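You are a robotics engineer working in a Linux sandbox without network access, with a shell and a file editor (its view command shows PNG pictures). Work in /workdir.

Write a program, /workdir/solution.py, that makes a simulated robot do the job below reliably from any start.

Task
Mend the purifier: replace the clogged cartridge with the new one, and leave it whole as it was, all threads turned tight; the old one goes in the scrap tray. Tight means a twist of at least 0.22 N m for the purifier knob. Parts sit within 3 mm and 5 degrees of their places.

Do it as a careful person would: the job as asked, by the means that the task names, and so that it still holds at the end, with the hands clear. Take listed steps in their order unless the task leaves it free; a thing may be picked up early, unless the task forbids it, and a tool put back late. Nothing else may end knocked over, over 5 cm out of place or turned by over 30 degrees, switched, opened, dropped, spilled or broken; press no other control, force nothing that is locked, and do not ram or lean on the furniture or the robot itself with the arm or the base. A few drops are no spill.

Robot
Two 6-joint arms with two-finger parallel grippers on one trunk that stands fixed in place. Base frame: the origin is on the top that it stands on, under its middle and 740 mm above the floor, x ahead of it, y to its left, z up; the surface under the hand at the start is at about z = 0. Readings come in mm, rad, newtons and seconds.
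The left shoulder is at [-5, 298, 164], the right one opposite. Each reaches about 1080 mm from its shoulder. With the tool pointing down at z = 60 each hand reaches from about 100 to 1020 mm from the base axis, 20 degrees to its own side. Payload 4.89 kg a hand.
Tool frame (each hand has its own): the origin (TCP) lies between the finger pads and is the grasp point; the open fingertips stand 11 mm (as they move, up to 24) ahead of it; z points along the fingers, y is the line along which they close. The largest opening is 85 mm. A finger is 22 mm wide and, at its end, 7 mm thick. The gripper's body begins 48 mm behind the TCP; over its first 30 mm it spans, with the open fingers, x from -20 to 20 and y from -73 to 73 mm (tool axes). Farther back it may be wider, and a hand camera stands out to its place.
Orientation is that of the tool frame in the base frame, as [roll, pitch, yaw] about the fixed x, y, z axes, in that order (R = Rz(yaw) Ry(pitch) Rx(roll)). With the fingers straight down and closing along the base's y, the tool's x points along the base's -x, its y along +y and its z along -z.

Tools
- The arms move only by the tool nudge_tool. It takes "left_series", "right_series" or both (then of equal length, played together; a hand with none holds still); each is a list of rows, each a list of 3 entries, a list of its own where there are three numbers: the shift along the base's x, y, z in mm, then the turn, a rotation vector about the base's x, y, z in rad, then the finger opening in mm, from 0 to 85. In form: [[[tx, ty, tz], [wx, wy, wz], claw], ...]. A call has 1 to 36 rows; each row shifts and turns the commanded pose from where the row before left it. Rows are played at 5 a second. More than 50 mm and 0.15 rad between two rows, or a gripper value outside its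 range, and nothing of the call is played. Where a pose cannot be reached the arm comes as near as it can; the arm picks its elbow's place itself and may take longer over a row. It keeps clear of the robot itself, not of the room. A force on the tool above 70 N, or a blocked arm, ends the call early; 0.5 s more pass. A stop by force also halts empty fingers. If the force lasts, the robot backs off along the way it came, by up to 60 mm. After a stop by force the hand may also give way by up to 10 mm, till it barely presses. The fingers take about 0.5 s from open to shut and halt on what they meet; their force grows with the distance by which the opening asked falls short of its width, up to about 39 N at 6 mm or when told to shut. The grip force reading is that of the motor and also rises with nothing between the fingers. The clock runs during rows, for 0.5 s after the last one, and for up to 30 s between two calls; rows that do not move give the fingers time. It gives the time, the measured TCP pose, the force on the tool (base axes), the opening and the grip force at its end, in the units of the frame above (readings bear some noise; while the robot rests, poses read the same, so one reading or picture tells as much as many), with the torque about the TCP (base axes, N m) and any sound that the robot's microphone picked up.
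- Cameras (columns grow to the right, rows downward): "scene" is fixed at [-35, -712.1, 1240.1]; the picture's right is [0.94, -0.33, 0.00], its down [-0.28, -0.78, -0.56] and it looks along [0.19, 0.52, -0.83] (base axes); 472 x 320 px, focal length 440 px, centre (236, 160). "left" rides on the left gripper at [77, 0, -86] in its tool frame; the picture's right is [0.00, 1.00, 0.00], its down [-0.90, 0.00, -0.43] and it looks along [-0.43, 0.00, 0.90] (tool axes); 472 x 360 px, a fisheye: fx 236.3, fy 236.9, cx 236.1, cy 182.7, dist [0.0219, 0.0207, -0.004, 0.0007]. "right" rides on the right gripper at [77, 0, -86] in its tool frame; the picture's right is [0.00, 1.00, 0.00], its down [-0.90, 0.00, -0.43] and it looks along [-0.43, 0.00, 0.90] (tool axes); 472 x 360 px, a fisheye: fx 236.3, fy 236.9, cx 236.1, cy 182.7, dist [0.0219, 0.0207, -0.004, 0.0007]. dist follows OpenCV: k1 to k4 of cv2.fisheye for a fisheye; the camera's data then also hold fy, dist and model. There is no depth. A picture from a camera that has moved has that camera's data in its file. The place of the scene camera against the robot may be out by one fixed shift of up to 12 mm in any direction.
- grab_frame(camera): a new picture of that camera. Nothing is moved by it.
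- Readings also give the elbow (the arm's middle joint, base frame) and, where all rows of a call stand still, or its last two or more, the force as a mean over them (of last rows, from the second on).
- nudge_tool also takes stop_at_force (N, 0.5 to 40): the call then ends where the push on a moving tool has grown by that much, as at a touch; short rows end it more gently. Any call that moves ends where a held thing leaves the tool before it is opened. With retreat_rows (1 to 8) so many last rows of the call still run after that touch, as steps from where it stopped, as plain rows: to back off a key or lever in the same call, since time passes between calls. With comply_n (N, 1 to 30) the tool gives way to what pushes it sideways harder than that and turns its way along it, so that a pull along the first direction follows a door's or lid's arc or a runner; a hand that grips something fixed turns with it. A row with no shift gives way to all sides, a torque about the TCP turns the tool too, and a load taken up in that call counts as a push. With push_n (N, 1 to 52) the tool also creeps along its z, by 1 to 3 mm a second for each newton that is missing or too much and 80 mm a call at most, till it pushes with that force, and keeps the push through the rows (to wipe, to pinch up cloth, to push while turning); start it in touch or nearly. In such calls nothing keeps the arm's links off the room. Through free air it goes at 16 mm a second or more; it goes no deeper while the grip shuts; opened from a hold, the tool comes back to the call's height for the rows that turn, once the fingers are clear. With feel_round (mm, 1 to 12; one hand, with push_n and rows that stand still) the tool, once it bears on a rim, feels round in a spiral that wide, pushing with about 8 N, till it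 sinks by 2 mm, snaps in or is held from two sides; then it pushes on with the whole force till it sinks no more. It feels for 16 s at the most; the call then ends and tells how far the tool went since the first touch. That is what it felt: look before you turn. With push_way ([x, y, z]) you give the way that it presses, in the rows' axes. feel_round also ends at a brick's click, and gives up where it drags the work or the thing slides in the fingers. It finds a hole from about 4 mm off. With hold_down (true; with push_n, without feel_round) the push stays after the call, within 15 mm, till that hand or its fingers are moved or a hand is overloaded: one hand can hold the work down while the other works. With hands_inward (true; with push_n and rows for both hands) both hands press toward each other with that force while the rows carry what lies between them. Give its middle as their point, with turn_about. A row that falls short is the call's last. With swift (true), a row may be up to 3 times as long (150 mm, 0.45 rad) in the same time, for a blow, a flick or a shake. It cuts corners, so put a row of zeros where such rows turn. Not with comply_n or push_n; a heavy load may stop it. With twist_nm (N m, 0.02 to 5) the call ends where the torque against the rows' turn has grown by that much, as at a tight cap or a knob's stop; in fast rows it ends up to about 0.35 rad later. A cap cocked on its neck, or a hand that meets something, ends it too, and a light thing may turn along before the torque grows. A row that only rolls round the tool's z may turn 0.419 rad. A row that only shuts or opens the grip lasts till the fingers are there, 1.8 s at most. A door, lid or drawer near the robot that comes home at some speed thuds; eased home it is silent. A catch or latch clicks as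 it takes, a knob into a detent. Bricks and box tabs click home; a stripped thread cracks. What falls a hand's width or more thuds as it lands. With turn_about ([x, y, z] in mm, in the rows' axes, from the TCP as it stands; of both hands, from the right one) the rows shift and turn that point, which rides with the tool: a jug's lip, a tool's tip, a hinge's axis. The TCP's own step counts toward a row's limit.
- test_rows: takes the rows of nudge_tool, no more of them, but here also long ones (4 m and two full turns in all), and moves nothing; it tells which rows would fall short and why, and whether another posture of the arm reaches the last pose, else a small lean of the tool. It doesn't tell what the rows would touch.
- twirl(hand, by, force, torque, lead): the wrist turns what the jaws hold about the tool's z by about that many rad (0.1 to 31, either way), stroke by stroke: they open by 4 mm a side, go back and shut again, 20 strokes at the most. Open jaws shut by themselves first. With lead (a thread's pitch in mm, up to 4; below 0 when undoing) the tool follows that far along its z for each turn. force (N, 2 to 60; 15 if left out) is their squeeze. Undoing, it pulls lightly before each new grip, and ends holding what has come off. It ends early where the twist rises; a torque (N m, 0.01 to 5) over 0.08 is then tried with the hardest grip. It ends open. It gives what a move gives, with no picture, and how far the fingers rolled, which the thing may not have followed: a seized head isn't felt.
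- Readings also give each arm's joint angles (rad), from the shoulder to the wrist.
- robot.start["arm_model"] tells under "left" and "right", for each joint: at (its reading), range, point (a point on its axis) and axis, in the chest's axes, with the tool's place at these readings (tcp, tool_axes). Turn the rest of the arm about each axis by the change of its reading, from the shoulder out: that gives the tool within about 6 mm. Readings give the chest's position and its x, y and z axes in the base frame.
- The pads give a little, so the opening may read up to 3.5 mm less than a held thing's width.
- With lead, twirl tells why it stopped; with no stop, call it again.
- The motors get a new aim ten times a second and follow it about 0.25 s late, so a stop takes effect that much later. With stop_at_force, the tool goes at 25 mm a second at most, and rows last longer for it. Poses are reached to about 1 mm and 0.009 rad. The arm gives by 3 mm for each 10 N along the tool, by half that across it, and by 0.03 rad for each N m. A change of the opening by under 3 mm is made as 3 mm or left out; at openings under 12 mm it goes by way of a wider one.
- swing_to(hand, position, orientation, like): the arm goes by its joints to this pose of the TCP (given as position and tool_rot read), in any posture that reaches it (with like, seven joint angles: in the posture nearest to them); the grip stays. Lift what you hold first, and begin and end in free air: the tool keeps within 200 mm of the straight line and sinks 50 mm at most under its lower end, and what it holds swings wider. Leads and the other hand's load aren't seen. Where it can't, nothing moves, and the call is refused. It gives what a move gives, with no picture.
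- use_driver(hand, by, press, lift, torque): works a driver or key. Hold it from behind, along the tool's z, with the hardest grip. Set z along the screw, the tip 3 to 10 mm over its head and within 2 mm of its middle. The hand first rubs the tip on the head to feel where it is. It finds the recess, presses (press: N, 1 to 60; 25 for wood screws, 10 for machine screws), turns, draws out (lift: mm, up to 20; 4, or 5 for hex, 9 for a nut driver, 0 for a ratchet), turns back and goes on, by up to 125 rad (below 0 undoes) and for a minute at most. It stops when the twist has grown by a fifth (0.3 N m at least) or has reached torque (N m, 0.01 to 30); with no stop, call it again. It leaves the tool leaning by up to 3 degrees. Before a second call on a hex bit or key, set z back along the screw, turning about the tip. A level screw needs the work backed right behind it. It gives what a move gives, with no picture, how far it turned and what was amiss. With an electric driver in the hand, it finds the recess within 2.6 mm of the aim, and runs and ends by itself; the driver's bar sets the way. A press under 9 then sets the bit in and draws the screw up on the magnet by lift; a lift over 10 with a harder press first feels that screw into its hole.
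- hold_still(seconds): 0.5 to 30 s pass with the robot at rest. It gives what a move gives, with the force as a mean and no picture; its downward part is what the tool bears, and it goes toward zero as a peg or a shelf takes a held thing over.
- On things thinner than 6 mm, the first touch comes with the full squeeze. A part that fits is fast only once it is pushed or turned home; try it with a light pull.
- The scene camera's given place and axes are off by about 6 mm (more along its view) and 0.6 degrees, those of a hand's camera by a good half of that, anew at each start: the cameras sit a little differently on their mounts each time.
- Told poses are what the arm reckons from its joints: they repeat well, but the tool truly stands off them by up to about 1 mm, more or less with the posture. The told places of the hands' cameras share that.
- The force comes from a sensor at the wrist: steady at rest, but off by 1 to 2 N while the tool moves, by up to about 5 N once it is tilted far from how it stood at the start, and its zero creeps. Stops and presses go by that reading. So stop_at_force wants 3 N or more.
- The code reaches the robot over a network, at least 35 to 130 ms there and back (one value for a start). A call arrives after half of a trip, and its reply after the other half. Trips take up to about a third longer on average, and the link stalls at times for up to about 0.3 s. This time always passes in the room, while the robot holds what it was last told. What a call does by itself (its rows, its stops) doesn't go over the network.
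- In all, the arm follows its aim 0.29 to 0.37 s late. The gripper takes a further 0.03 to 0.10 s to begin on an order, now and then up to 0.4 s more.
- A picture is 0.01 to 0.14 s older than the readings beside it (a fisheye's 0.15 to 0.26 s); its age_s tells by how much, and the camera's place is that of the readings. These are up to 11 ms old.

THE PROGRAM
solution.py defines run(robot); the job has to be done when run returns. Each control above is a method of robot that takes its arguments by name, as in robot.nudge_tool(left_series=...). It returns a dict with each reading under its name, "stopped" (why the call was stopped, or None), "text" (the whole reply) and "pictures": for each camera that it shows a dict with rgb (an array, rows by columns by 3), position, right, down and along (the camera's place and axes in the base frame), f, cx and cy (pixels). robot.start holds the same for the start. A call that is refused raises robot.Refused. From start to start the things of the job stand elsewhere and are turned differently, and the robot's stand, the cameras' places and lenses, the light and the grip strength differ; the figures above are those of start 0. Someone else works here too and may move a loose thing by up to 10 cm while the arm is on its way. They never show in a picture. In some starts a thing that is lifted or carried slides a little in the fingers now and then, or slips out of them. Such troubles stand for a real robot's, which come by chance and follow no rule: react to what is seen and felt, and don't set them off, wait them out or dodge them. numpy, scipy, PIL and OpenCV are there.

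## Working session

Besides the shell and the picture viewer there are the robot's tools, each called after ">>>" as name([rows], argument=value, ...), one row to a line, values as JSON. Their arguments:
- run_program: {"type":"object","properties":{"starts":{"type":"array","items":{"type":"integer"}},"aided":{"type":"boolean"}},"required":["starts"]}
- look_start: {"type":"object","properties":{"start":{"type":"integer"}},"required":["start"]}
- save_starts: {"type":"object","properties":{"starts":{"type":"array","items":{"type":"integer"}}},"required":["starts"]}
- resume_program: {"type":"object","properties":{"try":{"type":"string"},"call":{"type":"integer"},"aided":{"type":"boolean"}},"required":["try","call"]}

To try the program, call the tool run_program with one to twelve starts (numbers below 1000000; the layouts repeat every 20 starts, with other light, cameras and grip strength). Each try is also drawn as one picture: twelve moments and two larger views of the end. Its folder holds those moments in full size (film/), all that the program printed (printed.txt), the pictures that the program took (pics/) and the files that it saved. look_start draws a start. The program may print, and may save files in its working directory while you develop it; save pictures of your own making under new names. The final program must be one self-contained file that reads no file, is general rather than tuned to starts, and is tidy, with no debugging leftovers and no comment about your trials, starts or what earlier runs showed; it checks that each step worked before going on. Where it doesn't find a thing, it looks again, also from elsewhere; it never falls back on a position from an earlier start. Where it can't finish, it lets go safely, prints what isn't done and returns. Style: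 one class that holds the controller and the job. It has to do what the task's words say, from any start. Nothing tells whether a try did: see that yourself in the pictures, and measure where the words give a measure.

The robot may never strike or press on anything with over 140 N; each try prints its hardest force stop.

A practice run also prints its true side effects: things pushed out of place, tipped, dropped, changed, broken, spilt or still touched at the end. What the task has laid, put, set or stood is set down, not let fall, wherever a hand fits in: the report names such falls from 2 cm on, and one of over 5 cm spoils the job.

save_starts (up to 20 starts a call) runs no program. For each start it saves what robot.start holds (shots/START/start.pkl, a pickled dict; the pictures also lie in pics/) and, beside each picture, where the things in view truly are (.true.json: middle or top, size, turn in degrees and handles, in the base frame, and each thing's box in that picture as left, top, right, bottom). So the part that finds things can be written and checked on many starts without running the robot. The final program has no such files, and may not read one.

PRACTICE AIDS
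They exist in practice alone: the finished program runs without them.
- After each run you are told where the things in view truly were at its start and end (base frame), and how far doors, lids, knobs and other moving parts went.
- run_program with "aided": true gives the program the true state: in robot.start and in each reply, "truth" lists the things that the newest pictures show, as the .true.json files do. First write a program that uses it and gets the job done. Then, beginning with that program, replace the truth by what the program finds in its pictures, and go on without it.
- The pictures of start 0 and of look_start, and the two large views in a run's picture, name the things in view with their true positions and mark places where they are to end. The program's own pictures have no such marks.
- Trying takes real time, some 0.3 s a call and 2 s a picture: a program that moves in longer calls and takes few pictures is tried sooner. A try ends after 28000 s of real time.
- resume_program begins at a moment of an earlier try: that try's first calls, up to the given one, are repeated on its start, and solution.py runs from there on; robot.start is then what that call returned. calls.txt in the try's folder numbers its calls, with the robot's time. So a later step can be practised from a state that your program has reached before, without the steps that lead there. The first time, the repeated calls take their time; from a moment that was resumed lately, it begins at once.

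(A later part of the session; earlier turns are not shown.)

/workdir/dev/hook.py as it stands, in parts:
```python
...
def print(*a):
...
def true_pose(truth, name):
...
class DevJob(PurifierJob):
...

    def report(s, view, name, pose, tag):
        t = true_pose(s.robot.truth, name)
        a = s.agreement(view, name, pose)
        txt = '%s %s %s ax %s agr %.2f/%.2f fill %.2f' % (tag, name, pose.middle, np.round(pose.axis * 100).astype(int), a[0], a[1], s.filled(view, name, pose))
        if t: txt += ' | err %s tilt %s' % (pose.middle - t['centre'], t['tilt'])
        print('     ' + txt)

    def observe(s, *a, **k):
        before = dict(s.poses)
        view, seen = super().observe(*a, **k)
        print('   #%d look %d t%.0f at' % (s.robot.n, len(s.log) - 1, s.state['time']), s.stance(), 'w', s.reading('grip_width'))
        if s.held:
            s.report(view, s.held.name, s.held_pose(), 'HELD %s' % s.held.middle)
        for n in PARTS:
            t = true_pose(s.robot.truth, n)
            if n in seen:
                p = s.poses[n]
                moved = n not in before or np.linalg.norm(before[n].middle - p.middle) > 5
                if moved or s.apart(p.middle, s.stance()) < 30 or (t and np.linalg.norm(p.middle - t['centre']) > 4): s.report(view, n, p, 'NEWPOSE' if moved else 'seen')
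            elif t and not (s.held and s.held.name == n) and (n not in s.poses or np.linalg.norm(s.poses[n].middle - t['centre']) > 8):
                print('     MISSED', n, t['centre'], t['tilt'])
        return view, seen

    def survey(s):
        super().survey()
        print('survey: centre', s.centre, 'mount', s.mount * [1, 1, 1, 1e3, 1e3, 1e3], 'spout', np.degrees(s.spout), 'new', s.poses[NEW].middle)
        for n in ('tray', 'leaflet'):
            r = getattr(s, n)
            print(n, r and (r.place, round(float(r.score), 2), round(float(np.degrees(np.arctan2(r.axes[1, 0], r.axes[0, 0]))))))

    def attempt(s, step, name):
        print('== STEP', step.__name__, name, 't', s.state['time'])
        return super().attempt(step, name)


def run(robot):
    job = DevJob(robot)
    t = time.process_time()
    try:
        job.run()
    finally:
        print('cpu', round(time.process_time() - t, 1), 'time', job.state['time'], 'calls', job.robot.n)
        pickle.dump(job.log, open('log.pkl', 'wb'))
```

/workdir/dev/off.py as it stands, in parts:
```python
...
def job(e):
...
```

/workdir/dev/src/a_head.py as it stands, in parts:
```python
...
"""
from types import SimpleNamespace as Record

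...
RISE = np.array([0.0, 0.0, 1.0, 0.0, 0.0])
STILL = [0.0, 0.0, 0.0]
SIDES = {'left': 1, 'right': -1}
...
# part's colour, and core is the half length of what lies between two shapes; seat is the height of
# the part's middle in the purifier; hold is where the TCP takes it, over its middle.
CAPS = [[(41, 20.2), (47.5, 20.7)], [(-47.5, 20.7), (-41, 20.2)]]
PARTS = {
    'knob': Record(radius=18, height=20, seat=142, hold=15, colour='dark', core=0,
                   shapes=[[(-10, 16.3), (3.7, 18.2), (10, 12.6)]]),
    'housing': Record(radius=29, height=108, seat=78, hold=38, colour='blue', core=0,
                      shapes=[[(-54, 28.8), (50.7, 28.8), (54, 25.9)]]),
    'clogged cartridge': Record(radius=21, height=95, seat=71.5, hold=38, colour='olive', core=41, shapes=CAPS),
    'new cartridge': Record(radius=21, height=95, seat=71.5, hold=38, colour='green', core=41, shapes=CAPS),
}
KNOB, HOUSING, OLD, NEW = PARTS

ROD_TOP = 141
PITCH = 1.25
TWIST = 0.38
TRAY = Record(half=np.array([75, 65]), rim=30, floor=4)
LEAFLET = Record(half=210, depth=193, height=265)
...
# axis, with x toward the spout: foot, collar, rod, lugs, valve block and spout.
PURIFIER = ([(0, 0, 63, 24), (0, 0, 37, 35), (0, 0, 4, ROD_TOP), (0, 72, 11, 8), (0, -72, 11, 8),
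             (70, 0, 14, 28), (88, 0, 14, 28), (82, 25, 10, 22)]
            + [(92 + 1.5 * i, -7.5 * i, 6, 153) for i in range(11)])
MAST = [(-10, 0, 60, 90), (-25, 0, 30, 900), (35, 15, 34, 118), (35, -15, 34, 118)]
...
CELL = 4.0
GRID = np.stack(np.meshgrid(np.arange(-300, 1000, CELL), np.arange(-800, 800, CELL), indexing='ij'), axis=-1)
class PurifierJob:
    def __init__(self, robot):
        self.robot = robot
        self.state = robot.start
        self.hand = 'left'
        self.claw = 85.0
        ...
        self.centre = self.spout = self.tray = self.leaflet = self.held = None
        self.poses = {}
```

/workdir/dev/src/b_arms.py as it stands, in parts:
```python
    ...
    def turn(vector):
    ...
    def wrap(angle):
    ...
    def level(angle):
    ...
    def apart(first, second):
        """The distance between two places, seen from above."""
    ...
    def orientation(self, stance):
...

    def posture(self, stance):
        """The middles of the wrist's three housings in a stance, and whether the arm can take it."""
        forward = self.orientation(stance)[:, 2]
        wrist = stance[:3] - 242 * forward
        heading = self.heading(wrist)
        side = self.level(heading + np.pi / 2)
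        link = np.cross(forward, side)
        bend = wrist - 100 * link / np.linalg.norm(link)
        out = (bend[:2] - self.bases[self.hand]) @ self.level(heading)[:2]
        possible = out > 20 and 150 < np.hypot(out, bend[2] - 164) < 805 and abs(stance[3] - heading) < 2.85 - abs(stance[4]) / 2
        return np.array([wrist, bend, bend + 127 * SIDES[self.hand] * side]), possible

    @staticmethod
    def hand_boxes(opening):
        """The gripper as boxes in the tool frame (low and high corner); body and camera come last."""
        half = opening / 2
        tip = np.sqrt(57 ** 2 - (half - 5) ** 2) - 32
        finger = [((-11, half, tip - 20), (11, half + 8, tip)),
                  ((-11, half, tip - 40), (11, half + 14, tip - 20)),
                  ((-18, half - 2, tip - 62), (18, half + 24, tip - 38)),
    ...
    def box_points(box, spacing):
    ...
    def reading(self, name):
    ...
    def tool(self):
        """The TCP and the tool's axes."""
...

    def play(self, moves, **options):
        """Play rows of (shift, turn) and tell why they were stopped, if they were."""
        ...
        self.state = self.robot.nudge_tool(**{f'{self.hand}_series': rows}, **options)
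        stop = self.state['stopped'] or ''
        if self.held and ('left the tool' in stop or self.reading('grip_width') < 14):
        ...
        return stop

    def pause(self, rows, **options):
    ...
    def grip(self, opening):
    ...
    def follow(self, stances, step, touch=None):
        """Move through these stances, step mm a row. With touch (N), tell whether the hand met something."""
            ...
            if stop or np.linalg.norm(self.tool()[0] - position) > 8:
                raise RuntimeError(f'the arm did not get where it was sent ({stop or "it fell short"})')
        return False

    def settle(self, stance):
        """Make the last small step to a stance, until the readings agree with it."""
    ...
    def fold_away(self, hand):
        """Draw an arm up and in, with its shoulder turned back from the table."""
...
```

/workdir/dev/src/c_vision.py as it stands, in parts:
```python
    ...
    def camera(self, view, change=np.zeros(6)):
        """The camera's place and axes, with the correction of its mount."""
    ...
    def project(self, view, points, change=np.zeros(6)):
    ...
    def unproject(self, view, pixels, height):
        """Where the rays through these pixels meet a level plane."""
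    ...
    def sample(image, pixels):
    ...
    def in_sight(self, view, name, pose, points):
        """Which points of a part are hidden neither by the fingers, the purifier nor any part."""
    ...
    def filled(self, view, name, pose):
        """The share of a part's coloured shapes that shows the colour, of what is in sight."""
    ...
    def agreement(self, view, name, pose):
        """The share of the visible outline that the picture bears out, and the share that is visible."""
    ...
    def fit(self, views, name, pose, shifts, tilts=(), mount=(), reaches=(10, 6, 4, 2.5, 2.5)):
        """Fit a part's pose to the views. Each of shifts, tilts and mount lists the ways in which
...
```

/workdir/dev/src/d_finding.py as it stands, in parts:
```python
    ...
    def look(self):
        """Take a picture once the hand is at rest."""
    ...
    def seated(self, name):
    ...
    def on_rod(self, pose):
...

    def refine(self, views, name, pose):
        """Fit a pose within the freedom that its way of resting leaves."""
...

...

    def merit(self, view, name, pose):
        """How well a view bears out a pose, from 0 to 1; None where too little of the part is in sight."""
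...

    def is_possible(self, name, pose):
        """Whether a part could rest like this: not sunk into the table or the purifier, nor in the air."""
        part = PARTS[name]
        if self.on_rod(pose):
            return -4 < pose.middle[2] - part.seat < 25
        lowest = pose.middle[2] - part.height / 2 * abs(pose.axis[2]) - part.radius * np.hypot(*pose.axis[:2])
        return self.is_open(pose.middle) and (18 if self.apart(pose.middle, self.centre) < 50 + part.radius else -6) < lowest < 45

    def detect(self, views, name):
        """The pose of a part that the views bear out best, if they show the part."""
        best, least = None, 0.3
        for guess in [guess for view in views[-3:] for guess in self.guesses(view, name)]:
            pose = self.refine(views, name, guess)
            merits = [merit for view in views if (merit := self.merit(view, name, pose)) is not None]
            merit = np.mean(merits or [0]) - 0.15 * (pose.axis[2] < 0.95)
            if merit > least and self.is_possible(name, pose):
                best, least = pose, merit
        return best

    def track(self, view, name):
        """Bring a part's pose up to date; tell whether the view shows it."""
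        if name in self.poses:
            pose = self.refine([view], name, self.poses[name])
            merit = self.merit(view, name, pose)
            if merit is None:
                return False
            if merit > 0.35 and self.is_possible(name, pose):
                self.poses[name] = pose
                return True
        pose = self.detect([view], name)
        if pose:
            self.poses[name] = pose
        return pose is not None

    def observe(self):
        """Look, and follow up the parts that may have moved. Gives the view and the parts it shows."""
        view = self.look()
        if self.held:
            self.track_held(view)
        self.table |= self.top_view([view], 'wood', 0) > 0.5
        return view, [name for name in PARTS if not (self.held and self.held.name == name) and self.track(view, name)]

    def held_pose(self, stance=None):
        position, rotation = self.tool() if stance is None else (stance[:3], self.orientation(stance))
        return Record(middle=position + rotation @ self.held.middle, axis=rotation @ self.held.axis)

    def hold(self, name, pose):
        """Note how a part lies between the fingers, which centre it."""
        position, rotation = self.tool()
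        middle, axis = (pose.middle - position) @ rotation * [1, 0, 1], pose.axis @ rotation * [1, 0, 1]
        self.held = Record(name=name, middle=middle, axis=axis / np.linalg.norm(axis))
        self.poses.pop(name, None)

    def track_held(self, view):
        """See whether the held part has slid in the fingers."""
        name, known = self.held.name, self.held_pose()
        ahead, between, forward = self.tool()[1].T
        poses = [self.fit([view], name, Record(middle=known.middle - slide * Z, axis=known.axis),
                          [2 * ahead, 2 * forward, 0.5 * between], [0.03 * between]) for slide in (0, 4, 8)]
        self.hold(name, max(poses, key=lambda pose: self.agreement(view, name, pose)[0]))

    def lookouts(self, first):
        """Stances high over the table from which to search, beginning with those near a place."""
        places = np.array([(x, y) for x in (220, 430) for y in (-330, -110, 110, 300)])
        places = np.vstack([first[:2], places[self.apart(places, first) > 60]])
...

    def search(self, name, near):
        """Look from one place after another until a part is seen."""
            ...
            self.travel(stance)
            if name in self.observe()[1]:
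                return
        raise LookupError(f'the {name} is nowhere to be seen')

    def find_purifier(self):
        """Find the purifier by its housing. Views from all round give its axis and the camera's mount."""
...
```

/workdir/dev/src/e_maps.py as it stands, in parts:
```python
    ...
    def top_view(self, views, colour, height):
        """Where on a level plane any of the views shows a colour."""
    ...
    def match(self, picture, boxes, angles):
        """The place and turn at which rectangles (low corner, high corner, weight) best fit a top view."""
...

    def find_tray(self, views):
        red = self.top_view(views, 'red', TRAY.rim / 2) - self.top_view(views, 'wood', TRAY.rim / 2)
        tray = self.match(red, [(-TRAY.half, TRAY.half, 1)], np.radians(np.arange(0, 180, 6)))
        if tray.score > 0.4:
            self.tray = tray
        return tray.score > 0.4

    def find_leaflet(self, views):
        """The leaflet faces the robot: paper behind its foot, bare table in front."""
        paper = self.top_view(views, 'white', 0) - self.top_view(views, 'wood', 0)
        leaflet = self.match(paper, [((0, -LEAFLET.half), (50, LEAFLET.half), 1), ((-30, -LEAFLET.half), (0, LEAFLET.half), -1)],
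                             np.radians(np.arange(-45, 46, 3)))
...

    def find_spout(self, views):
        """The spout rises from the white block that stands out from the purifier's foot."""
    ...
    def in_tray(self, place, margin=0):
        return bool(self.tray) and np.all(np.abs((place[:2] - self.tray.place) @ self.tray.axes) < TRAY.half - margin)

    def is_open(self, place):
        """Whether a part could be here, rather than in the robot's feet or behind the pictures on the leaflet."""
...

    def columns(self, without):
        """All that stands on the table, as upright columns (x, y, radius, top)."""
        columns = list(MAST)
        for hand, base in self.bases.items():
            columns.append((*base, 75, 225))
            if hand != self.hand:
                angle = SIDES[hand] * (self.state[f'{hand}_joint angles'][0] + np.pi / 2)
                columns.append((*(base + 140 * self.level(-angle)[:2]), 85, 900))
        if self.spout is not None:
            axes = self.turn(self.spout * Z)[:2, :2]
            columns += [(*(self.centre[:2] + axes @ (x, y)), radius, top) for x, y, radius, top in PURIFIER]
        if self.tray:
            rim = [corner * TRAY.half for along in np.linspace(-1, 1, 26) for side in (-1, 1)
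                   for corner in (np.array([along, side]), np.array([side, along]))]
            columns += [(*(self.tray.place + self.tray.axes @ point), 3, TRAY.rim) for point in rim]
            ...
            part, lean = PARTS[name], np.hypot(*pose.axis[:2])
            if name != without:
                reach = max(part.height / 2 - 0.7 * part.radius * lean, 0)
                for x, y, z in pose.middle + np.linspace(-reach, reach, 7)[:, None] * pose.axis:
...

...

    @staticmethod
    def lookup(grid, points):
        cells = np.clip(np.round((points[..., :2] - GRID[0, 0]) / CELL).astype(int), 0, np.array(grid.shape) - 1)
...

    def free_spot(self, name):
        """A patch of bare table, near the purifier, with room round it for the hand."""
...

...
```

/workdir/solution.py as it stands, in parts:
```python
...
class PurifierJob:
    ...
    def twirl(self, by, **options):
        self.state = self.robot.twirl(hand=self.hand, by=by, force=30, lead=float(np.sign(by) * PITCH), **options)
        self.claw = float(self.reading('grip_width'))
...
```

```bash
cd /workdir && cp -r dev/src dev/src_v1 && python3 - <<'E'
import re
def sub(path, old, new, count=1):
    s=open(path).read(); assert old in s, (path, old[:60]); open(path,'w').write(s.replace(old,new,count))
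A='dev/src/a_head.py'; B='dev/src/b_arms.py'; D='dev/src/d_finding.py'; M='dev/src/e_maps.py'
sub(A,'''# the part's middle in the purifier; hold is where the TCP takes it, over its middle.''',
'''# the part's middle in the purifier; hold is where the TCP takes it, over its middle; holed is the end
# (1 top, -1 bottom) that has a small hole in it, or 0 where both ends are alike.''')
sub(A,"colour='dark', core=0,","colour='dark', core=0, holed=-1,")
sub(A,"colour='blue', core=0,","colour='blue', core=0, holed=1,")
sub(A,"colour='olive', core=41, shapes=CAPS)","colour='olive', core=41, holed=0,\n                                shapes=CAPS)")
sub(A,"colour='green', core=41, shapes=CAPS)","colour='green', core=41, holed=0,\n                            shapes=CAPS)")
sub(A,"TRAY = Record(","FOOT = Record(radius=63, top=24)\nTRAY = Record(")
sub(A,"PURIFIER = ([(0, 0, 63, 24),","PURIFIER = ([(0, 0, FOOT.radius, FOOT.top),")
sub(A,"        self.poses = {}\n","        self.poses = {}\n        self.failed_grips = []\n")

s=open(B).read()
i=s.index("    def posture(self, stance):"); j=s.index("    @staticmethod\n    def hand_boxes")
s=s[:i]+'''    def posture(self, stance):
        """The middles of the wrist's three housings in a stance, and whether the arm can take it
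        without elbow or wrist standing out toward the walls."""
        base, side = self.bases[self.hand], SIDES[self.hand]
        forward = self.orientation(stance)[:, 2]
        wrist = stance[:3] - 242 * forward
        heading = self.heading(wrist)
        across = self.level(heading + np.pi / 2)
        link = np.cross(forward, across)
        bend = wrist - 100 * link / np.linalg.norm(link)
        out, up = (bend[:2] - base) @ self.level(heading)[:2], bend[2] - 164
        span = np.clip(np.hypot(out, up), 150, 805)
        lift = np.arctan2(up, out) + np.arccos((425 ** 2 + span ** 2 - 392 ** 2) / (2 * 425 * span))
        housings = np.array([wrist, bend, bend + 127 * side * across])
        sideways = np.r_[425 * np.cos(lift) * np.sin(heading), housings[:, 1] - base[1]] * side
        return housings, (out > 20 and 150 < span < 805 and abs(stance[3] - heading) < 2.85 - abs(stance[4]) / 2
                          and sideways.max() < 70 and housings[:, 0].max() < 660)

'''+s[j:]
i=s.index("    def play(self, moves, **options):"); j=s.index("        stop = self.state['stopped'] or ''")
s=s[:i]+'''    def moves(self, stances):
        """The shifts and turns that lead from where the tool is through these stances."""
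        position, rotation = self.tool()
        for stance in stances:
            aim = self.orientation(stance)
            yield stance[:3] - position, Rotation.from_matrix(aim @ rotation.T).as_rotvec()
            position, rotation = stance[:3], aim

    def series(self, moves):
        return {f'{self.hand}_series': [[list(map(float, shift)), list(map(float, turn)), float(self.claw)] for shift, turn in moves]}

    def can_reach(self, stance):
        """Ask the robot whether it could come down into a stance, clear of its own body."""
        way = np.linspace(self.stance(), stance, 5)
        way[:, 2] = stance[2] + 150
        text = self.robot.test_rows(**self.series(self.moves([*way, stance])))['text']
        return str(len(way) + 1) not in text.partition('(')[0]

    def play(self, moves, **options):
        """Play rows of (shift, turn) and tell why they were stopped, if they were."""
        self.state = self.robot.nudge_tool(**self.series(moves), **options)
'''+s[j:]
old=s[s.index("            position, rotation = self.tool()\n            moves = []"):s.index("                raise RuntimeError(f'the arm did not get")]
s=s.replace(old,'''            leg = path[first:first + 36]
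            stop = self.play(self.moves(leg), **({'stop_at_force': touch} if touch else {}))
            if stop and touch:
                return True
            if stop or np.linalg.norm(self.tool()[0] - leg[-1][:3]) > 8:
''')
open(B,'w').write(s)

s=open(D).read()
i=s.index("    def refine(self"); j=s.index("    def merit(self")
s=s[:i]+'''    def floor(self, place):
        """The height of what a part rests on at a place."""
        return FOOT.top if self.apart(place, self.centre) < FOOT.radius else TRAY.floor * self.in_tray(place)

    @staticmethod
    def depth(name, axis):
        """How far a part reaches below its middle."""
        return PARTS[name].height / 2 * abs(axis[2]) + PARTS[name].radius * np.hypot(*axis[:2])

    def refine(self, views, name, pose):
        """Fit a pose within the freedom that its way of resting leaves."""
        if self.on_rod(pose):
            return self.fit(views, name, pose, [0.5 * X, 0.5 * Y, 8 * Z])
        if abs(pose.axis[2]) > 0.99:
            return self.fit(views, name, pose, [20 * X, 20 * Y])
        reach = PARTS[name].height / 2
        propped = (self.apart(pose.middle, self.centre) < FOOT.radius + reach
                   or self.in_tray(pose.middle, -reach) and not self.in_tray(pose.middle, reach))
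        play = 8 if propped else 1
        return self.fit(views, name, pose, [20 * X, 20 * Y, play * Z], [0.4 * Z, 0.03 * play * np.cross(pose.axis, Z)])

    def guesses(self, view, name):
        """Poses that could account for the patches of a part's colour in a view."""
        part = PARTS[name]
        cap = part.core and part.core + 4
        _, _, patches, pixels = cv2.connectedComponentsWithStats((view.mask[part.colour] & view.clear).astype(np.uint8))
        ways = [(Z, up) for up in ((cap,) if cap else np.array([0, 0.15, 0.3]) * part.height)]
        ways += [(self.level(angle), cap) for angle in np.arange(16) * np.pi / 8]
        poses = [Record(middle=self.seated(name).middle + lift * Z, axis=Z) for lift in (0, 11)]
        for pixel in pixels[1:][patches[1:, cv2.CC_STAT_AREA] > 25]:
            for (axis, along), floor in product(ways, (0, TRAY.floor, FOOT.top)):
                middle = self.unproject(view, pixel, floor + self.depth(name, axis) + along * axis[2]) - along * axis
                if abs(self.floor(middle) - floor) < 1:
                    poses.append(Record(middle=middle, axis=axis))
        return [pose for pose in poses if self.is_open(pose.middle) and self.filled(view, name, pose) > 0.2]

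'''+s[j:]
i=s.index("    def is_possible(self"); j=s.index("    def detect(self")
s=s[:i]+'''    def is_possible(self, name, pose):
        """Whether a part could rest like this: not sunk into the table or the purifier, nor in the air."""
        if self.on_rod(pose):
            return -4 < pose.middle[2] - PARTS[name].seat < 25
        lowest = pose.middle[2] - self.depth(name, pose.axis)
        return self.is_open(pose.middle) and self.apart(pose.middle, self.centre) > 35 and -8 < lowest - self.floor(pose.middle) < 35

    def hole_contrast(self, view, name, pose):
        """The brightness of the middle of the end that faces the camera, against that round it;
        None where that end is not seen well enough."""
        origin, ring = self.camera(view)[0], self.ring(pose.axis, 8)
        face = pose.middle + np.sign((origin - pose.middle) @ pose.axis) * PARTS[name].height / 2 * pose.axis
        facing = (origin - face) @ (face - pose.middle) / (PARTS[name].height / 2)
        if 330 * facing < np.sum((origin - face) ** 2) or not self.in_sight(view, name, pose, face + 10 * ring).all():
            return None
        light, spots = cv2.GaussianBlur(view.rgb.max(axis=2), (0, 0), 1.2), face + np.vstack([STILL, 2 * ring, 4 * ring])
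        around = np.sort(self.sample(light, self.project(view, spots[:, None] + 7 * ring)))[:, 1]
        return np.min(self.sample(light, self.project(view, spots)) / around)

    def right_way_up(self, view, name, pose):
        """Turn a pose end for end where the hole in one end of the part shows that it lies the other way."""
        contrast = self.hole_contrast(view, name, pose) if PARTS[name].holed and not self.on_rod(pose) else None
        if contrast is None:
            return pose
        toward = np.sign((self.camera(view)[0] - pose.middle) @ pose.axis)
        sign = toward * PARTS[name].holed * (1 if contrast < 0.7 else -1)
        return self.refine([view], name, Record(middle=pose.middle, axis=sign * pose.axis))

'''+s[j:]
i=s.index("    def track(self"); j=s.index("    def lookouts(self")
s=s[:i]+'''    def track(self, view, name):
        """Bring a part's pose up to date; tell whether the view shows it."""
        pose = self.refine([view], name, self.poses[name]) if name in self.poses else None
        merit = self.merit(view, name, pose) if pose else 0
        if merit is None:
            return False
        if merit < 0.35 or not self.is_possible(name, pose):
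            pose = self.detect([view], name)
        if pose:
            self.poses[name] = self.right_way_up(view, name, pose)
        return pose is not None

    def observe(self):
        """Look, and follow up all that may have moved. Gives the names of the loose parts in sight."""
        view = self.look()
        if self.held:
            self.track_held(view)
        self.track_tray(view)
        self.table |= self.top_view([view], 'wood', 0) > 0.5
        return [name for name in PARTS if not (self.held and self.held.name == name) and self.track(view, name)]

    def grasp(self, name, pose, stance):
        """How a part lies in the tool frame once the fingers, which centre it, have closed."""
        rotation = self.orientation(stance)
        middle, axis = (pose.middle - stance[:3]) @ rotation * [1, 0, 1], pose.axis @ rotation * [1, 0, 1]
        if axis[2] > 0 and not PARTS[name].holed:
            axis = -axis
        return Record(name=name, middle=middle, axis=axis / np.linalg.norm(axis))

    def carried(self, held, stance):
        """The pose of a part that is held so, in a stance."""
        rotation = self.orientation(stance)
        return Record(middle=stance[:3] + rotation @ held.middle, axis=rotation @ held.axis)

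    def held_pose(self):
        return self.carried(self.held, self.stance())

    def track_held(self, view):
        """See whether the held part has slid in the fingers."""
        name, known = self.held.name, self.held_pose()
        poses = [self.fit([view], name, Record(middle=known.middle - slide * Z, axis=known.axis),
                          [0.7 * X, 0.7 * Y, 2 * Z], [0.03 * self.tool()[1][:, 1]]) for slide in (0, 4, 8)]
        self.held = self.grasp(name, max(poses, key=lambda pose: self.agreement(view, name, pose)[0]), self.stance())

'''+s[j:]
s=s.replace("            if name in self.observe()[1]:\n                return\n","            if name in self.observe():\n                return\n")
s=s.replace('''    def find_purifier(self):''','''    def locate(self, name):
        if name not in self.poses:
            self.search(name, self.stance())
        return self.poses[name]

    def find_purifier(self):''')
s=s.replace("for x in (220, 430) for y in (-330, -110, 110, 300)","for x in (220, 430) for y in (-330, -110, 110, 330)")
open(D,'w').write(s)
sub(A,"from types import","from itertools import product\nfrom types import")

s=open(M).read()
i=s.index("    def find_tray(self"); j=s.index("    def find_leaflet(self")
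s=s[:i]+'''    def find_tray(self, views):
        red = self.top_view(views, 'red', TRAY.rim / 2) - self.top_view(views, 'wood', TRAY.rim / 2)
        tray = self.match(red, [(-TRAY.half, TRAY.half, 1)], np.radians(np.arange(0, 180, 6)))
        self.tray = tray if tray.score > 0.4 else None

    def track_tray(self, view):
        """Find the tray anew where it is not known, or where bare table shows in its place."""
        if not self.tray or self.top_view([view], 'wood', TRAY.rim / 2)[self.in_tray(GRID, 12)].mean() > 0.06:
            self.find_tray([view])

'''+s[j:]
s=s.replace("np.all(np.abs((place[:2] - self.tray.place) @ self.tray.axes) < TRAY.half - margin)","np.all(np.abs((place[..., :2] - self.tray.place) @ self.tray.axes) < TRAY.half - margin, axis=-1)")
i=s.index("    def columns(self"); j=s.index("        if self.tray:\n            rim")
s=s[:i]+'''    def columns(self, without):
        """All that stands on the table, as upright columns (x, y, radius, top), without one part.
        If that part is on the rod, the rod and all else on it are left out with it."""
        bare = without in self.poses and self.on_rod(self.poses[without])
        columns = list(MAST)
        for hand, base in self.bases.items():
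            columns.append((*base, 80, 230))
            if hand != self.hand:
                angle = SIDES[hand] * (self.state[f'{hand}_joint angles'][0] + np.pi / 2)
                columns.append((*(base + 140 * self.level(-angle)[:2]), 85, 900))
        if self.spout is not None:
            axes = self.turn(self.spout * Z)[:2, :2]
            columns += [(*(self.centre[:2] + axes @ (x, y)), radius, top) for x, y, radius, top in PURIFIER if x or y or not bare]
'''+s[j:]
s=s.replace("            if name != without:\n","            if name != without and not (bare and self.on_rod(pose)):\n")
i=s.index("    def free_spot(self")
s=s[:i]+'''    def free_spots(self, name):
        """Patches of bare table, near the purifier, with room round them for the hand; the best come first."""
        terrain = self.terrain(0)

        def room(free):
            return CELL * cv2.distanceTransform(free.astype(np.uint8), cv2.DIST_L2, 5)
        bare = cv2.morphologyEx(self.table.astype(np.uint8), cv2.MORPH_CLOSE, np.ones((3, 3), np.uint8)) > 0
        margin = room(bare & (terrain == 0)) - PARTS[name].radius
        merit = np.minimum(margin, 55) + 0.6 * np.minimum(room(terrain < 60), 115) - 0.15 * self.apart(GRID, self.centre)
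        out = self.apart(GRID, self.bases[self.hand])
        left = (margin > 10) & (out > 280) & (out < 780) & (GRID[..., 0] > 120)
        while left.any():
            spot = GRID[left][merit[left].argmax()]
            left &= self.apart(GRID, spot) > 50
            yield spot

    def tray_spots(self):
        return [self.tray.place + self.tray.axes @ shift for shift in ((0, 0), (24, 0), (-24, 0), (0, 18), (0, -18))]

'''
open(M,'w').write(s)
E
cat > dev/src/f_handling.py <<'E'
    # ------------------------------------------------------------------ ways over the table

    def hand_points(self, opening, held=None):
        """Points all over the gripper and what it holds, in the tool frame."""
        points = [self.box_points(box, 14) for box in self.hand_boxes(opening)]
        if held:
            part, ring = PARTS[held.name], self.ring(held.axis, 12)
            points += [held.middle + along * part.height * held.axis + out * part.radius * ring
                       for along in np.linspace(-0.5, 0.5, 7) for out in (0.5, 1)]
        return np.vstack(points)

    def headroom(self, terrain, stance, points):
        """How far the hand and the wrist could sink from a stance before they meet the terrain."""
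        ball = 55 * np.array([X, -X, Y, -Y, -Z])
        points = np.vstack([stance[:3] + points @ self.orientation(stance).T, *(self.posture(stance)[0][:, None] + ball)])
        return np.min(points[:, 2] - self.lookup(terrain, points))

    def has_room(self, terrain, stance, points):
        """Whether the hand can come straight down into a stance, to within a touch."""
        return (all(self.posture(stance + height * RISE)[1] for height in (0, 100))
                and self.headroom(terrain, stance, points) > -3)

    def route(self, corners, terrain, points):
        """The stances along straight legs, at heights that clear the terrain, and the cost of that way.
        A held part is kept low; the empty hand stays over all that can stand on the table."""
        path = [corners[0]]
        for goal in corners[1:]:
            count = int(max(self.apart(goal, path[-1]) / 20, np.abs(goal - path[-1])[3:].max() / 0.11)) + 1
            path.extend(np.linspace(path[-1], goal, count + 1)[1:])
        path = np.array(path)
        lowest = np.array([stance[2] - self.headroom(terrain, stance, points) + 11 for stance in path])
        lowest[[0, -1]] = np.maximum(lowest, path[:, 2])[[0, -1]]
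        if not self.held:
            lowest = np.maximum(lowest, np.maximum(path[:, 2], 140))
        way = np.r_[0, np.cumsum(self.apart(path[1:], path[:-1]) + 1)]
        heights = np.max(lowest - 2.0 * np.maximum(np.abs(way[:, None] - way) - 12, 0), axis=1)
        path[:, 2] = np.minimum(heights, 380)
        awkward = sum(not self.posture(stance)[1] for stance in path)
        return path, np.gradient(way) @ (heights + 40) + 60 * np.abs(np.diff(heights)).sum() + 1e5 * awkward

    def travel(self, goal):
        """Go to a stance, round or over whatever is in the way."""
        start, points = self.stance(), self.hand_points(self.reading('grip_width'), self.held)
        terrain, length = np.maximum(self.terrain(16), TRAY.rim - 3), self.apart(start, goal)
        aside = np.r_[np.cross(goal[:3] - start[:3], Z) / max(length, 1), 0, 0]
        ways = [[start, goal]] + [[start, start + along * (goal - start) + off * aside, goal] for along in (0.25, 0.5, 0.75)
                                  for off in (40, -40, 80, -80, 130, -130) if abs(off) < 0.6 * length + 100 * np.ptp([start[3], goal[3]])]
        path = min((self.route(way, terrain, points) for way in ways), key=lambda route: route[1])[0]
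        self.follow([*path, goal], 26 if self.held else 45)

    # ------------------------------------------------------------------ planning grips and releases

    def yaws(self):
        """The hand's yaws, beginning with the one that it has at the purifier."""
        return self.heading(self.centre) + np.array(sorted(range(-12, 13), key=abs)) * np.pi / 12

    @staticmethod
    def over(floor, stance):
        """A stance, raised if need be so that the shut fingers stay over a floor."""
        tips = 25 * np.cos(stance[4]) + 11 * abs(np.sin(stance[4]))
        return stance + max(floor + tips - stance[2], 0) * RISE

    def grips(self, name, pose):
        """The stances in which the fingers close across a part's axis."""
        along = np.arctan2(pose.axis[1], pose.axis[0]) + np.pi * np.arange(-2, 3)
        for pitch, yaw in product(PITCHES, self.yaws() if abs(pose.axis[2]) > 0.99 else along):
            forward = self.orientation([*STILL, yaw, pitch])[:, 2]
            point = pose.middle - (PARTS[name].hold - 10) * (pose.axis @ forward) * pose.axis - 10 * forward
            yield self.over(pose.middle[2] - self.depth(name, pose.axis), np.r_[point, yaw, pitch])

    @staticmethod
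    def slant(held):
        """The pitch at which the hand would hold a part upright."""
        return np.arctan2(held.axis[0], -held.axis[2])

    def leans(self, held):
        """The quarter turns from upright in which a part that is held so can be put down, fewest first."""
        return [lean for lean in (0, 1, -1, 2) if abs(self.wrap(self.slant(held) + lean * np.pi / 2)) < 0.95]

    def stance_for(self, held, place, yaw, lean=0):
        """The stance that brings the middle of a part that is held so to a place."""
        stance = np.r_[STILL, yaw, self.wrap(self.slant(held) + lean * np.pi / 2)]
        return stance + np.r_[place - self.carried(held, stance).middle, 0, 0]

    def release(self, held, spots):
        """How a part that is held so is best put down on one of these spots: as nearly upright as the
        grip allows, and so that it can be stood up from there. None where there is no way."""
        name, part = held.name, PARTS[held.name]
        terrain = self.terrain(10, without=name)
        loaded, empty = self.hand_points(2 * part.radius + 20, held), self.hand_points(min(2 * part.radius + 26, 85))
        for lean, spot, yaw in product(self.leans(held), spots, self.yaws()):
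            floor = self.floor(spot)
            place = np.r_[spot, floor + (part.radius if lean % 2 else part.height / 2)]
            stance = self.over(floor, self.stance_for(held, place, yaw, lean))
            pose = Record(middle=place, axis=self.carried(held, stance).axis)
            if not self.has_room(terrain, stance, loaded):
                continue
            next_grips = (grip for grip in self.grips(name, pose) if abs(self.leans(self.grasp(name, pose, grip))[0]) < abs(lean))
            if (not lean or name == OLD or any(self.has_room(terrain, grip, empty) for grip in next_grips)) and self.can_reach(stance):
                return Record(stance=stance, pose=pose, points=loaded)
        return None

    def choose_grip(self, name):
        """The stance and the opening with which a part is best taken: with room to spare round the
        fingers, with few changes of grip to follow, and unlike grips that have failed."""
        pose, options, suits_tray = self.poses[name], [], {}
        for stance in self.grips(name, pose):
            held = self.grasp(name, pose, stance)
            slant = round(self.slant(held), 2)
            if name == OLD and slant not in suits_tray:
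                suits_tray[slant] = self.release(held, self.tray_spots()) is not None
            changes = not suits_tray[slant] if name == OLD else (abs(slant) > 0.15) + abs(self.leans(held)[0])
            shunned = sum(np.linalg.norm((stance - failed) * [0.02, 0.02, 0, 1, 2]) < 0.5 for failed in self.failed_grips)
            cost = 10 * changes + 6 * shunned + round(abs(stance[4] if name == OLD else slant), 1)
            options += [(cost + risk, margin, stance) for margin, risk in ((14, 0), (8, 4), (3, 15))]
        openings = {margin: min(2 * PARTS[name].radius + 9 + 1.3 * margin, 85) for _, margin, _ in options}
        checks = {margin: (self.terrain(margin, without=name), self.hand_points(opening)) for margin, opening in openings.items()}
        for _, margin, stance in sorted(options, key=lambda option: option[0]):
            terrain, points = checks[margin]
            if self.has_room(terrain, stance, points) and self.can_reach(stance):
                return stance, openings[margin]
        raise RuntimeError(f'the hand cannot get at the {name}')

    # ------------------------------------------------------------------ taking and setting down

    def has_moved(self, name, planned, limit):
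        pose = self.poses[name]
        return self.apart(planned.middle, pose.middle) > limit or pose.axis @ planned.axis < 0.99

    def approach(self, name):
        """Bring the open hand over a part until a look from there agrees with the planned grip."""
        for _ in range(6):
            planned = self.locate(name)
            stance, opening = self.choose_grip(name)
            self.grip(opening)
            self.travel(stance + max(65, 140 - stance[2]) * RISE)
            if name not in self.observe():
                del self.poses[name]
            elif not self.has_moved(name, planned, 6):
                return stance + np.r_[self.poses[name].middle - planned.middle, 0, 0]
        raise RuntimeError(f'the {name} is not where it seemed to be')

    def reach_for(self, name):
        """Put the open fingers round a part."""
        stance, planned = self.approach(name), self.poses[name]
        self.failed_grips.append(stance)
        if self.follow([stance + 55 * RISE, stance], 5, touch=7):
            raise RuntimeError(f'the fingers met something on the way to the {name}')
        if self.track(self.look(), name) and self.has_moved(name, planned, 8):
            raise RuntimeError(f'the {name} is no longer between the fingers')
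        self.settle(stance + np.r_[(self.poses[name].middle - planned.middle) * [1, 1, 0], 0, 0])

    def take(self, name):
        """Pick a part up, unless it is in the hand; from the purifier, it is unscrewed or drawn off the rod."""
        if self.held:
            return
        self.reach_for(name)
        pose = self.poses[name]
        held = self.grasp(name, pose, self.stance())
        if name == KNOB and self.on_rod(pose):
            self.unscrew()
        self.grip(0)
        if abs(self.reading('grip_width') - 2 * PARTS[name].radius + 1) > 4:
            raise RuntimeError(f'the fingers did not close on the {name}')
        self.held, self.failed_grips = held, []
        del self.poses[name]
        start = self.stance()
        if self.on_rod(pose):
            self.lift_off_rod()
        else:
            back = 10 * RISE - np.r_[(15 + 45 * abs(start[4])) * self.tool()[1][:, 2], 0, 0]
            self.follow([start + 10 * RISE, start + back], 12)
        self.observe()

    def lift_off_rod(self):
        foot = self.held_pose().middle[2] - PARTS[self.held.name].height / 2
        self.follow([self.stance() + (max(ROD_TOP - foot, 0) + 14) * RISE], 12)

    def let_go(self, pose):
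        """Open the fingers and rise; the part, which should have this pose, is then checked by eye."""
        name, self.held = self.held.name, None
        self.poses[name] = pose
        self.grip(2 * PARTS[name].radius + 20)
        self.follow([self.stance() + 70 * RISE], 20)
        if name not in self.observe():
            del self.poses[name]
            raise RuntimeError(f'the {name} did not stay where it was put')

    def set_down(self, release):
        """Carry the held part to its spot and lower it until the floor there bears it."""
        name, stance, floor = self.held.name, release.stance, self.floor(release.pose.middle)
        self.travel(stance + (TRAY.rim + 8 - floor) * RISE)
        self.observe()
        if self.floor(release.pose.middle) != floor or not self.has_room(self.terrain(3), stance, release.points):
            raise RuntimeError(f'the spot for the {name} is no longer free')
        if not self.follow([stance + 15 * RISE, stance - 15 * RISE], 3, touch=4):
            raise RuntimeError(f'the {name} did not come to rest')
        if self.stance()[2] > stance[2] + 16:
            raise RuntimeError(f'something is in the way of the {name}')
        self.let_go(release.pose)

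    def park(self):
        """Put the held part down on a free patch of the table."""
        release = self.release(self.held, list(islice(self.free_spots(self.held.name), 12)))
        if not release:
            raise RuntimeError(f'there is no room for the {self.held.name}')
        self.set_down(release)

E
cat > dev/src/g_job.py <<'E'
    # ------------------------------------------------------------------ the purifier

    def twirl(self, by, **options):
        self.state = self.robot.twirl(hand=self.hand, by=by, force=35, lead=float(np.sign(by) * PITCH), **options)
        self.claw = float(self.reading('grip_width'))
        return self.state['stopped'] or ''

    def unscrew(self):
        for _ in range(6):
            if 'come off' in self.twirl(-31):
                return
        raise RuntimeError('the knob does not come off')

    def over_rod(self, swing=0):
        """Carry the held part to just over the rod and line it up; gives the stance that would seat it."""
        name, yaw = self.held.name, self.heading(self.centre) + swing
        hover = self.centre + (ROD_TOP + PARTS[name].height / 2 + 12) * Z
        self.travel(self.stance_for(self.held, hover + 16 * Z, yaw))
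        for _ in range(3):
            self.settle(self.stance_for(self.held, hover, yaw))
            self.observe()
            if self.apart(self.stance_for(self.held, hover, yaw), self.stance()) < 0.8:
                break
        return self.stance_for(self.held, self.seated(name).middle, yaw)

    def insert(self):
        """Slide the held cartridge or housing down the rod and press it home."""
        name, home = self.held.name, self.over_rod()
        for _ in range(4):
            self.follow([home + 22 * RISE, home - 8 * RISE] if self.stance()[2] > home[2] + 25 else [home - 8 * RISE], 5, touch=5)
            if self.stance()[2] < home[2] + 5:
                break
            self.pause(3, push_n=10, feel_round=5)
            home[:2] = self.stance()[:2]
        else:
            self.lift_off_rod()
            raise RuntimeError(f'the {name} does not go onto its seat')
        self.pause(4, push_n=12)
        self.let_go(self.seated(name))
        self.check_seated(name)

    def check_seated(self, name):
        pose = self.poses[name]
        if not self.on_rod(pose) or abs(pose.middle[2] - PARTS[name].seat) > 5:
            raise RuntimeError(f'the {name} does not sit in its place')

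    def start_thread(self):
        """Set the held knob on the rod and turn it until a light pull shows that the thread holds it."""
        home = self.over_rod(2.2)
        if not self.follow([home], 3, touch=4):
            raise RuntimeError('the knob did not meet the rod')
        self.play([(STILL, -0.25 * Z)] * 16, push_n=5, twist_nm=0.2)
        resting = self.stance()
        if not self.follow([resting + 10 * RISE], 2, touch=8):
            raise RuntimeError('the knob did not catch its thread')
        self.follow([resting + RISE], 2)
        self.poses[KNOB], self.held = self.seated(KNOB), None

    def tighten(self):
        for _ in range(6):
            if 'twist' in self.twirl(31, torque=TWIST):
                break
        else:
            raise RuntimeError('the knob does not come tight')
        self.follow([self.stance() + 65 * RISE], 20)
        self.observe()
        self.check_seated(KNOB)

    # ------------------------------------------------------------------ the steps of the job

    def survey(self):
        self.fold_away('right')
        views = self.find_purifier()
        self.table |= self.top_view(views, 'wood', 0) > 0.5
        self.find_spout(views)
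        self.find_leaflet(views)
        self.find_tray(views)
        if cartridge := self.detect(views, NEW):
            self.poses[NEW] = cartridge
        self.locate_tray()
        self.locate(NEW)
        return True

    def locate_tray(self):
        for stance in self.lookouts(self.centre):
            if self.tray:
                return
            self.travel(stance)
            self.observe()
        raise LookupError('the scrap tray is nowhere to be seen')

    def set_aside(self, name):
        """Bring a part from the purifier onto the table."""
        place = self.centre if self.held else self.locate(name).middle
        if self.apart(place, self.centre) < FOOT.radius + PARTS[name].radius or self.in_tray(place):
            self.take(name)
            self.park()
        return True

    def scrap(self):
        self.locate_tray()
        self.take(OLD)
        release = self.tray and self.release(self.held, self.tray_spots())
        if not release:
            self.park()
            return False
        self.set_down(release)
        return self.in_tray(self.poses[OLD].middle, 15)

    def take_upright(self, name):
        """Take a part, and tell whether it is held from above. If not, it is put down nearer to upright."""
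        self.take(name)
        if abs(self.slant(self.held)) < 0.15:
            return True
        self.park()
        return False

    def put_in(self, name):
        if upright := self.take_upright(name):
            self.insert()
        return upright

    def screw_on(self):
        if upright := self.take_upright(KNOB):
            self.start_thread()
            self.tighten()
        return upright

    def look_over(self):
        """Rise clear of the work, and see that the clogged cartridge is still in the tray."""
        if not self.held:
            self.locate_tray()
            self.search(OLD, self.tray.place)
        return (not self.held and self.in_tray(self.poses[OLD].middle, 10)) or self.scrap()

    def clear_hand(self):
        """After a setback, rise from whatever the hand was at."""
        if not self.held:
            self.grip(max(self.reading('grip_width'), self.claw, 60))
        self.follow([self.stance() + (15 if self.held else 70 if self.stance()[2] < 280 else 0) * RISE], 15)

    def attempt(self, step, *arguments):
        """Repeat a step until it tells that it is done."""
        troubled = False
        for _ in range(12):
            try:
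                if troubled:
                    troubled = False
                    self.clear_hand()
                if step(*arguments):
                    return
            except RuntimeError as setback:
                print(f'Setback: {setback}.')
                troubled = True
        raise LookupError('twelve tries came to nothing')

    def leave_safely(self):
        """Put down what is in the hand and rise clear, as far as that can be done."""
        for _ in range(3):
            with suppress(RuntimeError, self.robot.Refused):
                if self.held:
                    self.park()
                self.clear_hand()
                return

    def run(self):
        steps = [('find the things', self.survey),
                 ('take the knob off', self.set_aside, KNOB),
                 ('take the housing off', self.set_aside, HOUSING),
                 ('put the clogged cartridge in the tray', self.scrap),
                 ('fit the new cartridge', self.put_in, NEW),
                 ('put the housing back', self.put_in, HOUSING),
                 ('screw the knob tight', self.screw_on),
                 ('look the work over', self.look_over)]
        try:
            while steps:
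                self.attempt(*steps[0][1:])
                steps.pop(0)
            print('The purifier is mended.')
        except (LookupError, self.robot.Refused) as reason:
            self.leave_safely()
            print(f'Stopped: {reason}. Not done: {", ".join(step[0] for step in steps)}.')
E
python3 - <<'E'
def sub(path, old, new, count=1):
    s=open(path).read(); assert old in s, (path, old[:60]); open(path,'w').write(s.replace(old,new,count))
A='/workdir/dev/src/a_head.py'
sub(A,"from itertools import product\n","from contextlib import suppress\nfrom itertools import islice, product\n")
sub(A,"ROD_TOP = 141\nPITCH = 1.25\n","PITCHES = (0, -0.3, 0.3, -0.55, 0.55, -0.8, 0.8)\nROD_TOP = 141\nLEAD = 1.25\n")
sub('/workdir/dev/src/g_job.py',"np.sign(by) * PITCH","np.sign(by) * LEAD")
H='/workdir/dev/hook.py'
s=open(H).read()
i=s.index("    def report(s"); j=s.index("def run(robot):")
s=s[:i]+'''    def report(s, view, name, pose, tag):
        t = true_pose(s.robot.truth, name)
        a = s.agreement(view, name, pose)
        txt = '%s %s %s ax %s agr %.2f/%.2f fill %.2f' % (tag, name, pose.middle, np.round(pose.axis * 100).astype(int), a[0], a[1], s.filled(view, name, pose))
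        if t: txt += ' | err %s tilt %s' % (pose.middle - t['centre'], t['tilt'])
        if t and tag.startswith('HELD'): txt += ' true in hand %s' % ((t['centre'] - s.tool()[0]) @ s.tool()[1])
        if PARTS[name].holed and not s.on_rod(pose) and not tag.startswith('HELD'):
            c = s.hole_contrast(view, name, pose)
            if c is not None: txt += ' hole %.2f' % c
        print('     ' + txt)

    def observe(s):
        before = dict(s.poses); tray = s.tray
        seen = super().observe(); view = s.view
        print('   #%d look %d t%.0f at' % (s.robot.n, len(s.log) - 1, s.state['time']), s.stance(), 'w', s.reading('grip_width'))
        if s.tray is not tray: print('     TRAY', s.tray and (s.tray.place, round(float(s.tray.score), 2)), [t.get('top', t.get('centre')) for t in s.robot.truth or [] if 'tray' in t['name']])
        if s.held:
            s.report(view, s.held.name, s.held_pose(), 'HELD %s' % s.held.middle)
        for n in PARTS:
            t = true_pose(s.robot.truth, n)
            if n in seen:
                p = s.poses[n]
                moved = n not in before or np.linalg.norm(before[n].middle - p.middle) > 5 or before[n].axis @ p.axis < 0.95
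                if moved or s.apart(p.middle, s.stance()) < 40 or (t and np.linalg.norm(p.middle - t['centre']) > 5): s.report(view, n, p, 'NEWPOSE' if moved else 'seen')
            elif t and not (s.held and s.held.name == n) and (n not in s.poses or np.linalg.norm(s.poses[n].middle - t['centre']) > 8):
                print('     MISSED', n, t['centre'], t['tilt'])
        return seen

    def survey(s):
        super().survey()
        print('survey: centre', s.centre, 'mount', s.mount * [1, 1, 1, 1e3, 1e3, 1e3], 'spout', np.degrees(s.spout), 'new', s.poses[NEW].middle)
        for n in ('tray', 'leaflet'):
            r = getattr(s, n)
            print(n, r and (r.place, round(float(r.score), 2), round(float(np.degrees(np.arctan2(r.axes[1, 0], r.axes[0, 0]))))))
        return True

    def choose_grip(s, name):
        n = s.robot.n; t = time.process_time()
        r = super().choose_grip(name)
        print('   grip', name, np.round(r[0][:3]), np.round(r[0][3:], 2).tolist(), 'open', r[1], 'tests', s.robot.n - n, 'cpu %.1f' % (time.process_time() - t))
        return r

    def set_down(s, release):
        print('   release', s.held.name, np.round(release.stance[:3]), np.round(release.stance[3:], 2).tolist(), 'axis', release.pose.axis)
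        return super().set_down(release)

    def attempt(s, step, *a):
        print('== STEP', step.__name__, *a, 't', s.state['time'])
        return super().attempt(step, *a)


SETUP = None


'''+s[j:]
s=s.replace("        return v\n","        s.view = v\n        return v\n",1)
s=s.replace("    t = time.process_time()\n    try:\n        job.run()","    t = time.process_time()\n    if SETUP: SETUP(job)\n    try:\n        job.run()")
open(H,'w').write(s)
E
dev/build.sh dev && time python3 dev/evald.py '[14]'
```

```text
1239 solution.py
knob good 136 merit pct [0.46 0.56 0.74 0.96] err pct [1.24 2.13 5.61] false 5 missed 0 max s 1.3085012435913086
   FALSE 14.1 17 [ 234.83 -214.68   18.2 ] [-1.   -0.06 -0.01] m 0.77 true ([248.0, -4.0, 10.0], 0) None
   FALSE 14.4 24 [ 210.63 -409.2    18.01] [ 1.   -0.07  0.02] m 0.62 true ([312.0, -7.0, 10.0], 0) None
   FALSE 14.4 25 [ 239.97 -198.04   10.  ] [0. 0. 1.] m 0.34 true ([312.0, -7.0, 10.0], 0) None
   FALSE 14.5 19 [ 172.12 -186.4    10.  ] [0. 0. 1.] m 0.33 true ([182.0, 27.0, 10.0], 0) None
   FALSE 14.8 23 [ 142.52 -132.65   17.88] [-0.82  0.58 -0.01] m 0.87 true ([143.0, -146.0, 10.0], 0) 0.6416229863961538
housing good 97 merit pct [0.32 0.58 0.67 0.79] err pct [1.13 2.   6.56] false 3 missed 0 max s 0.4908864498138428
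   FALSE 14.17 13 [ 219.59 -123.08   59.38] [-0.33 -0.92  0.22] m 0.50 true ([235.0, -80.0, 78.0], 0) None
   FALSE 14.4 21 [ 149.28 -241.53   36.18] [0.3  0.95 0.07] m 0.73 true ([148.0, -249.0, 54.0], 0) None
   FALSE 14.7 20 [ 155.73 -217.49   54.  ] [0. 0. 1.] m 0.36 true ([152.0, -244.0, 54.0], 0) None
clogged cartridge good 32 merit pct [0.61 0.62 0.66 0.78] err pct [1.76 2.87 4.36] false 0 missed 0 max s 0.33187150955200195
new cartridge good 56 merit pct [0.47 0.49 0.57 0.74] err pct [2.18 2.76 4.77] false 0 missed 5 max s 0.20804452896118164
   MISS 14.5 17 [166.0, -200.0, 48.0] true merit 0.15
   MISS 14.5 21 [166.0, -200.0, 48.0] true merit -1.00
   MISS 14.9 32 [285.0, -30.0, 72.0] true merit -1.00
   MISS 14.9 33 [285.0, -30.0, 72.0] true merit -1.00
   MISS 14.9 34 [285.0, -30.0, 72.0] true merit -1.00
real	1m23.985s
user	2m29.757s
sys	0m0.798s
```

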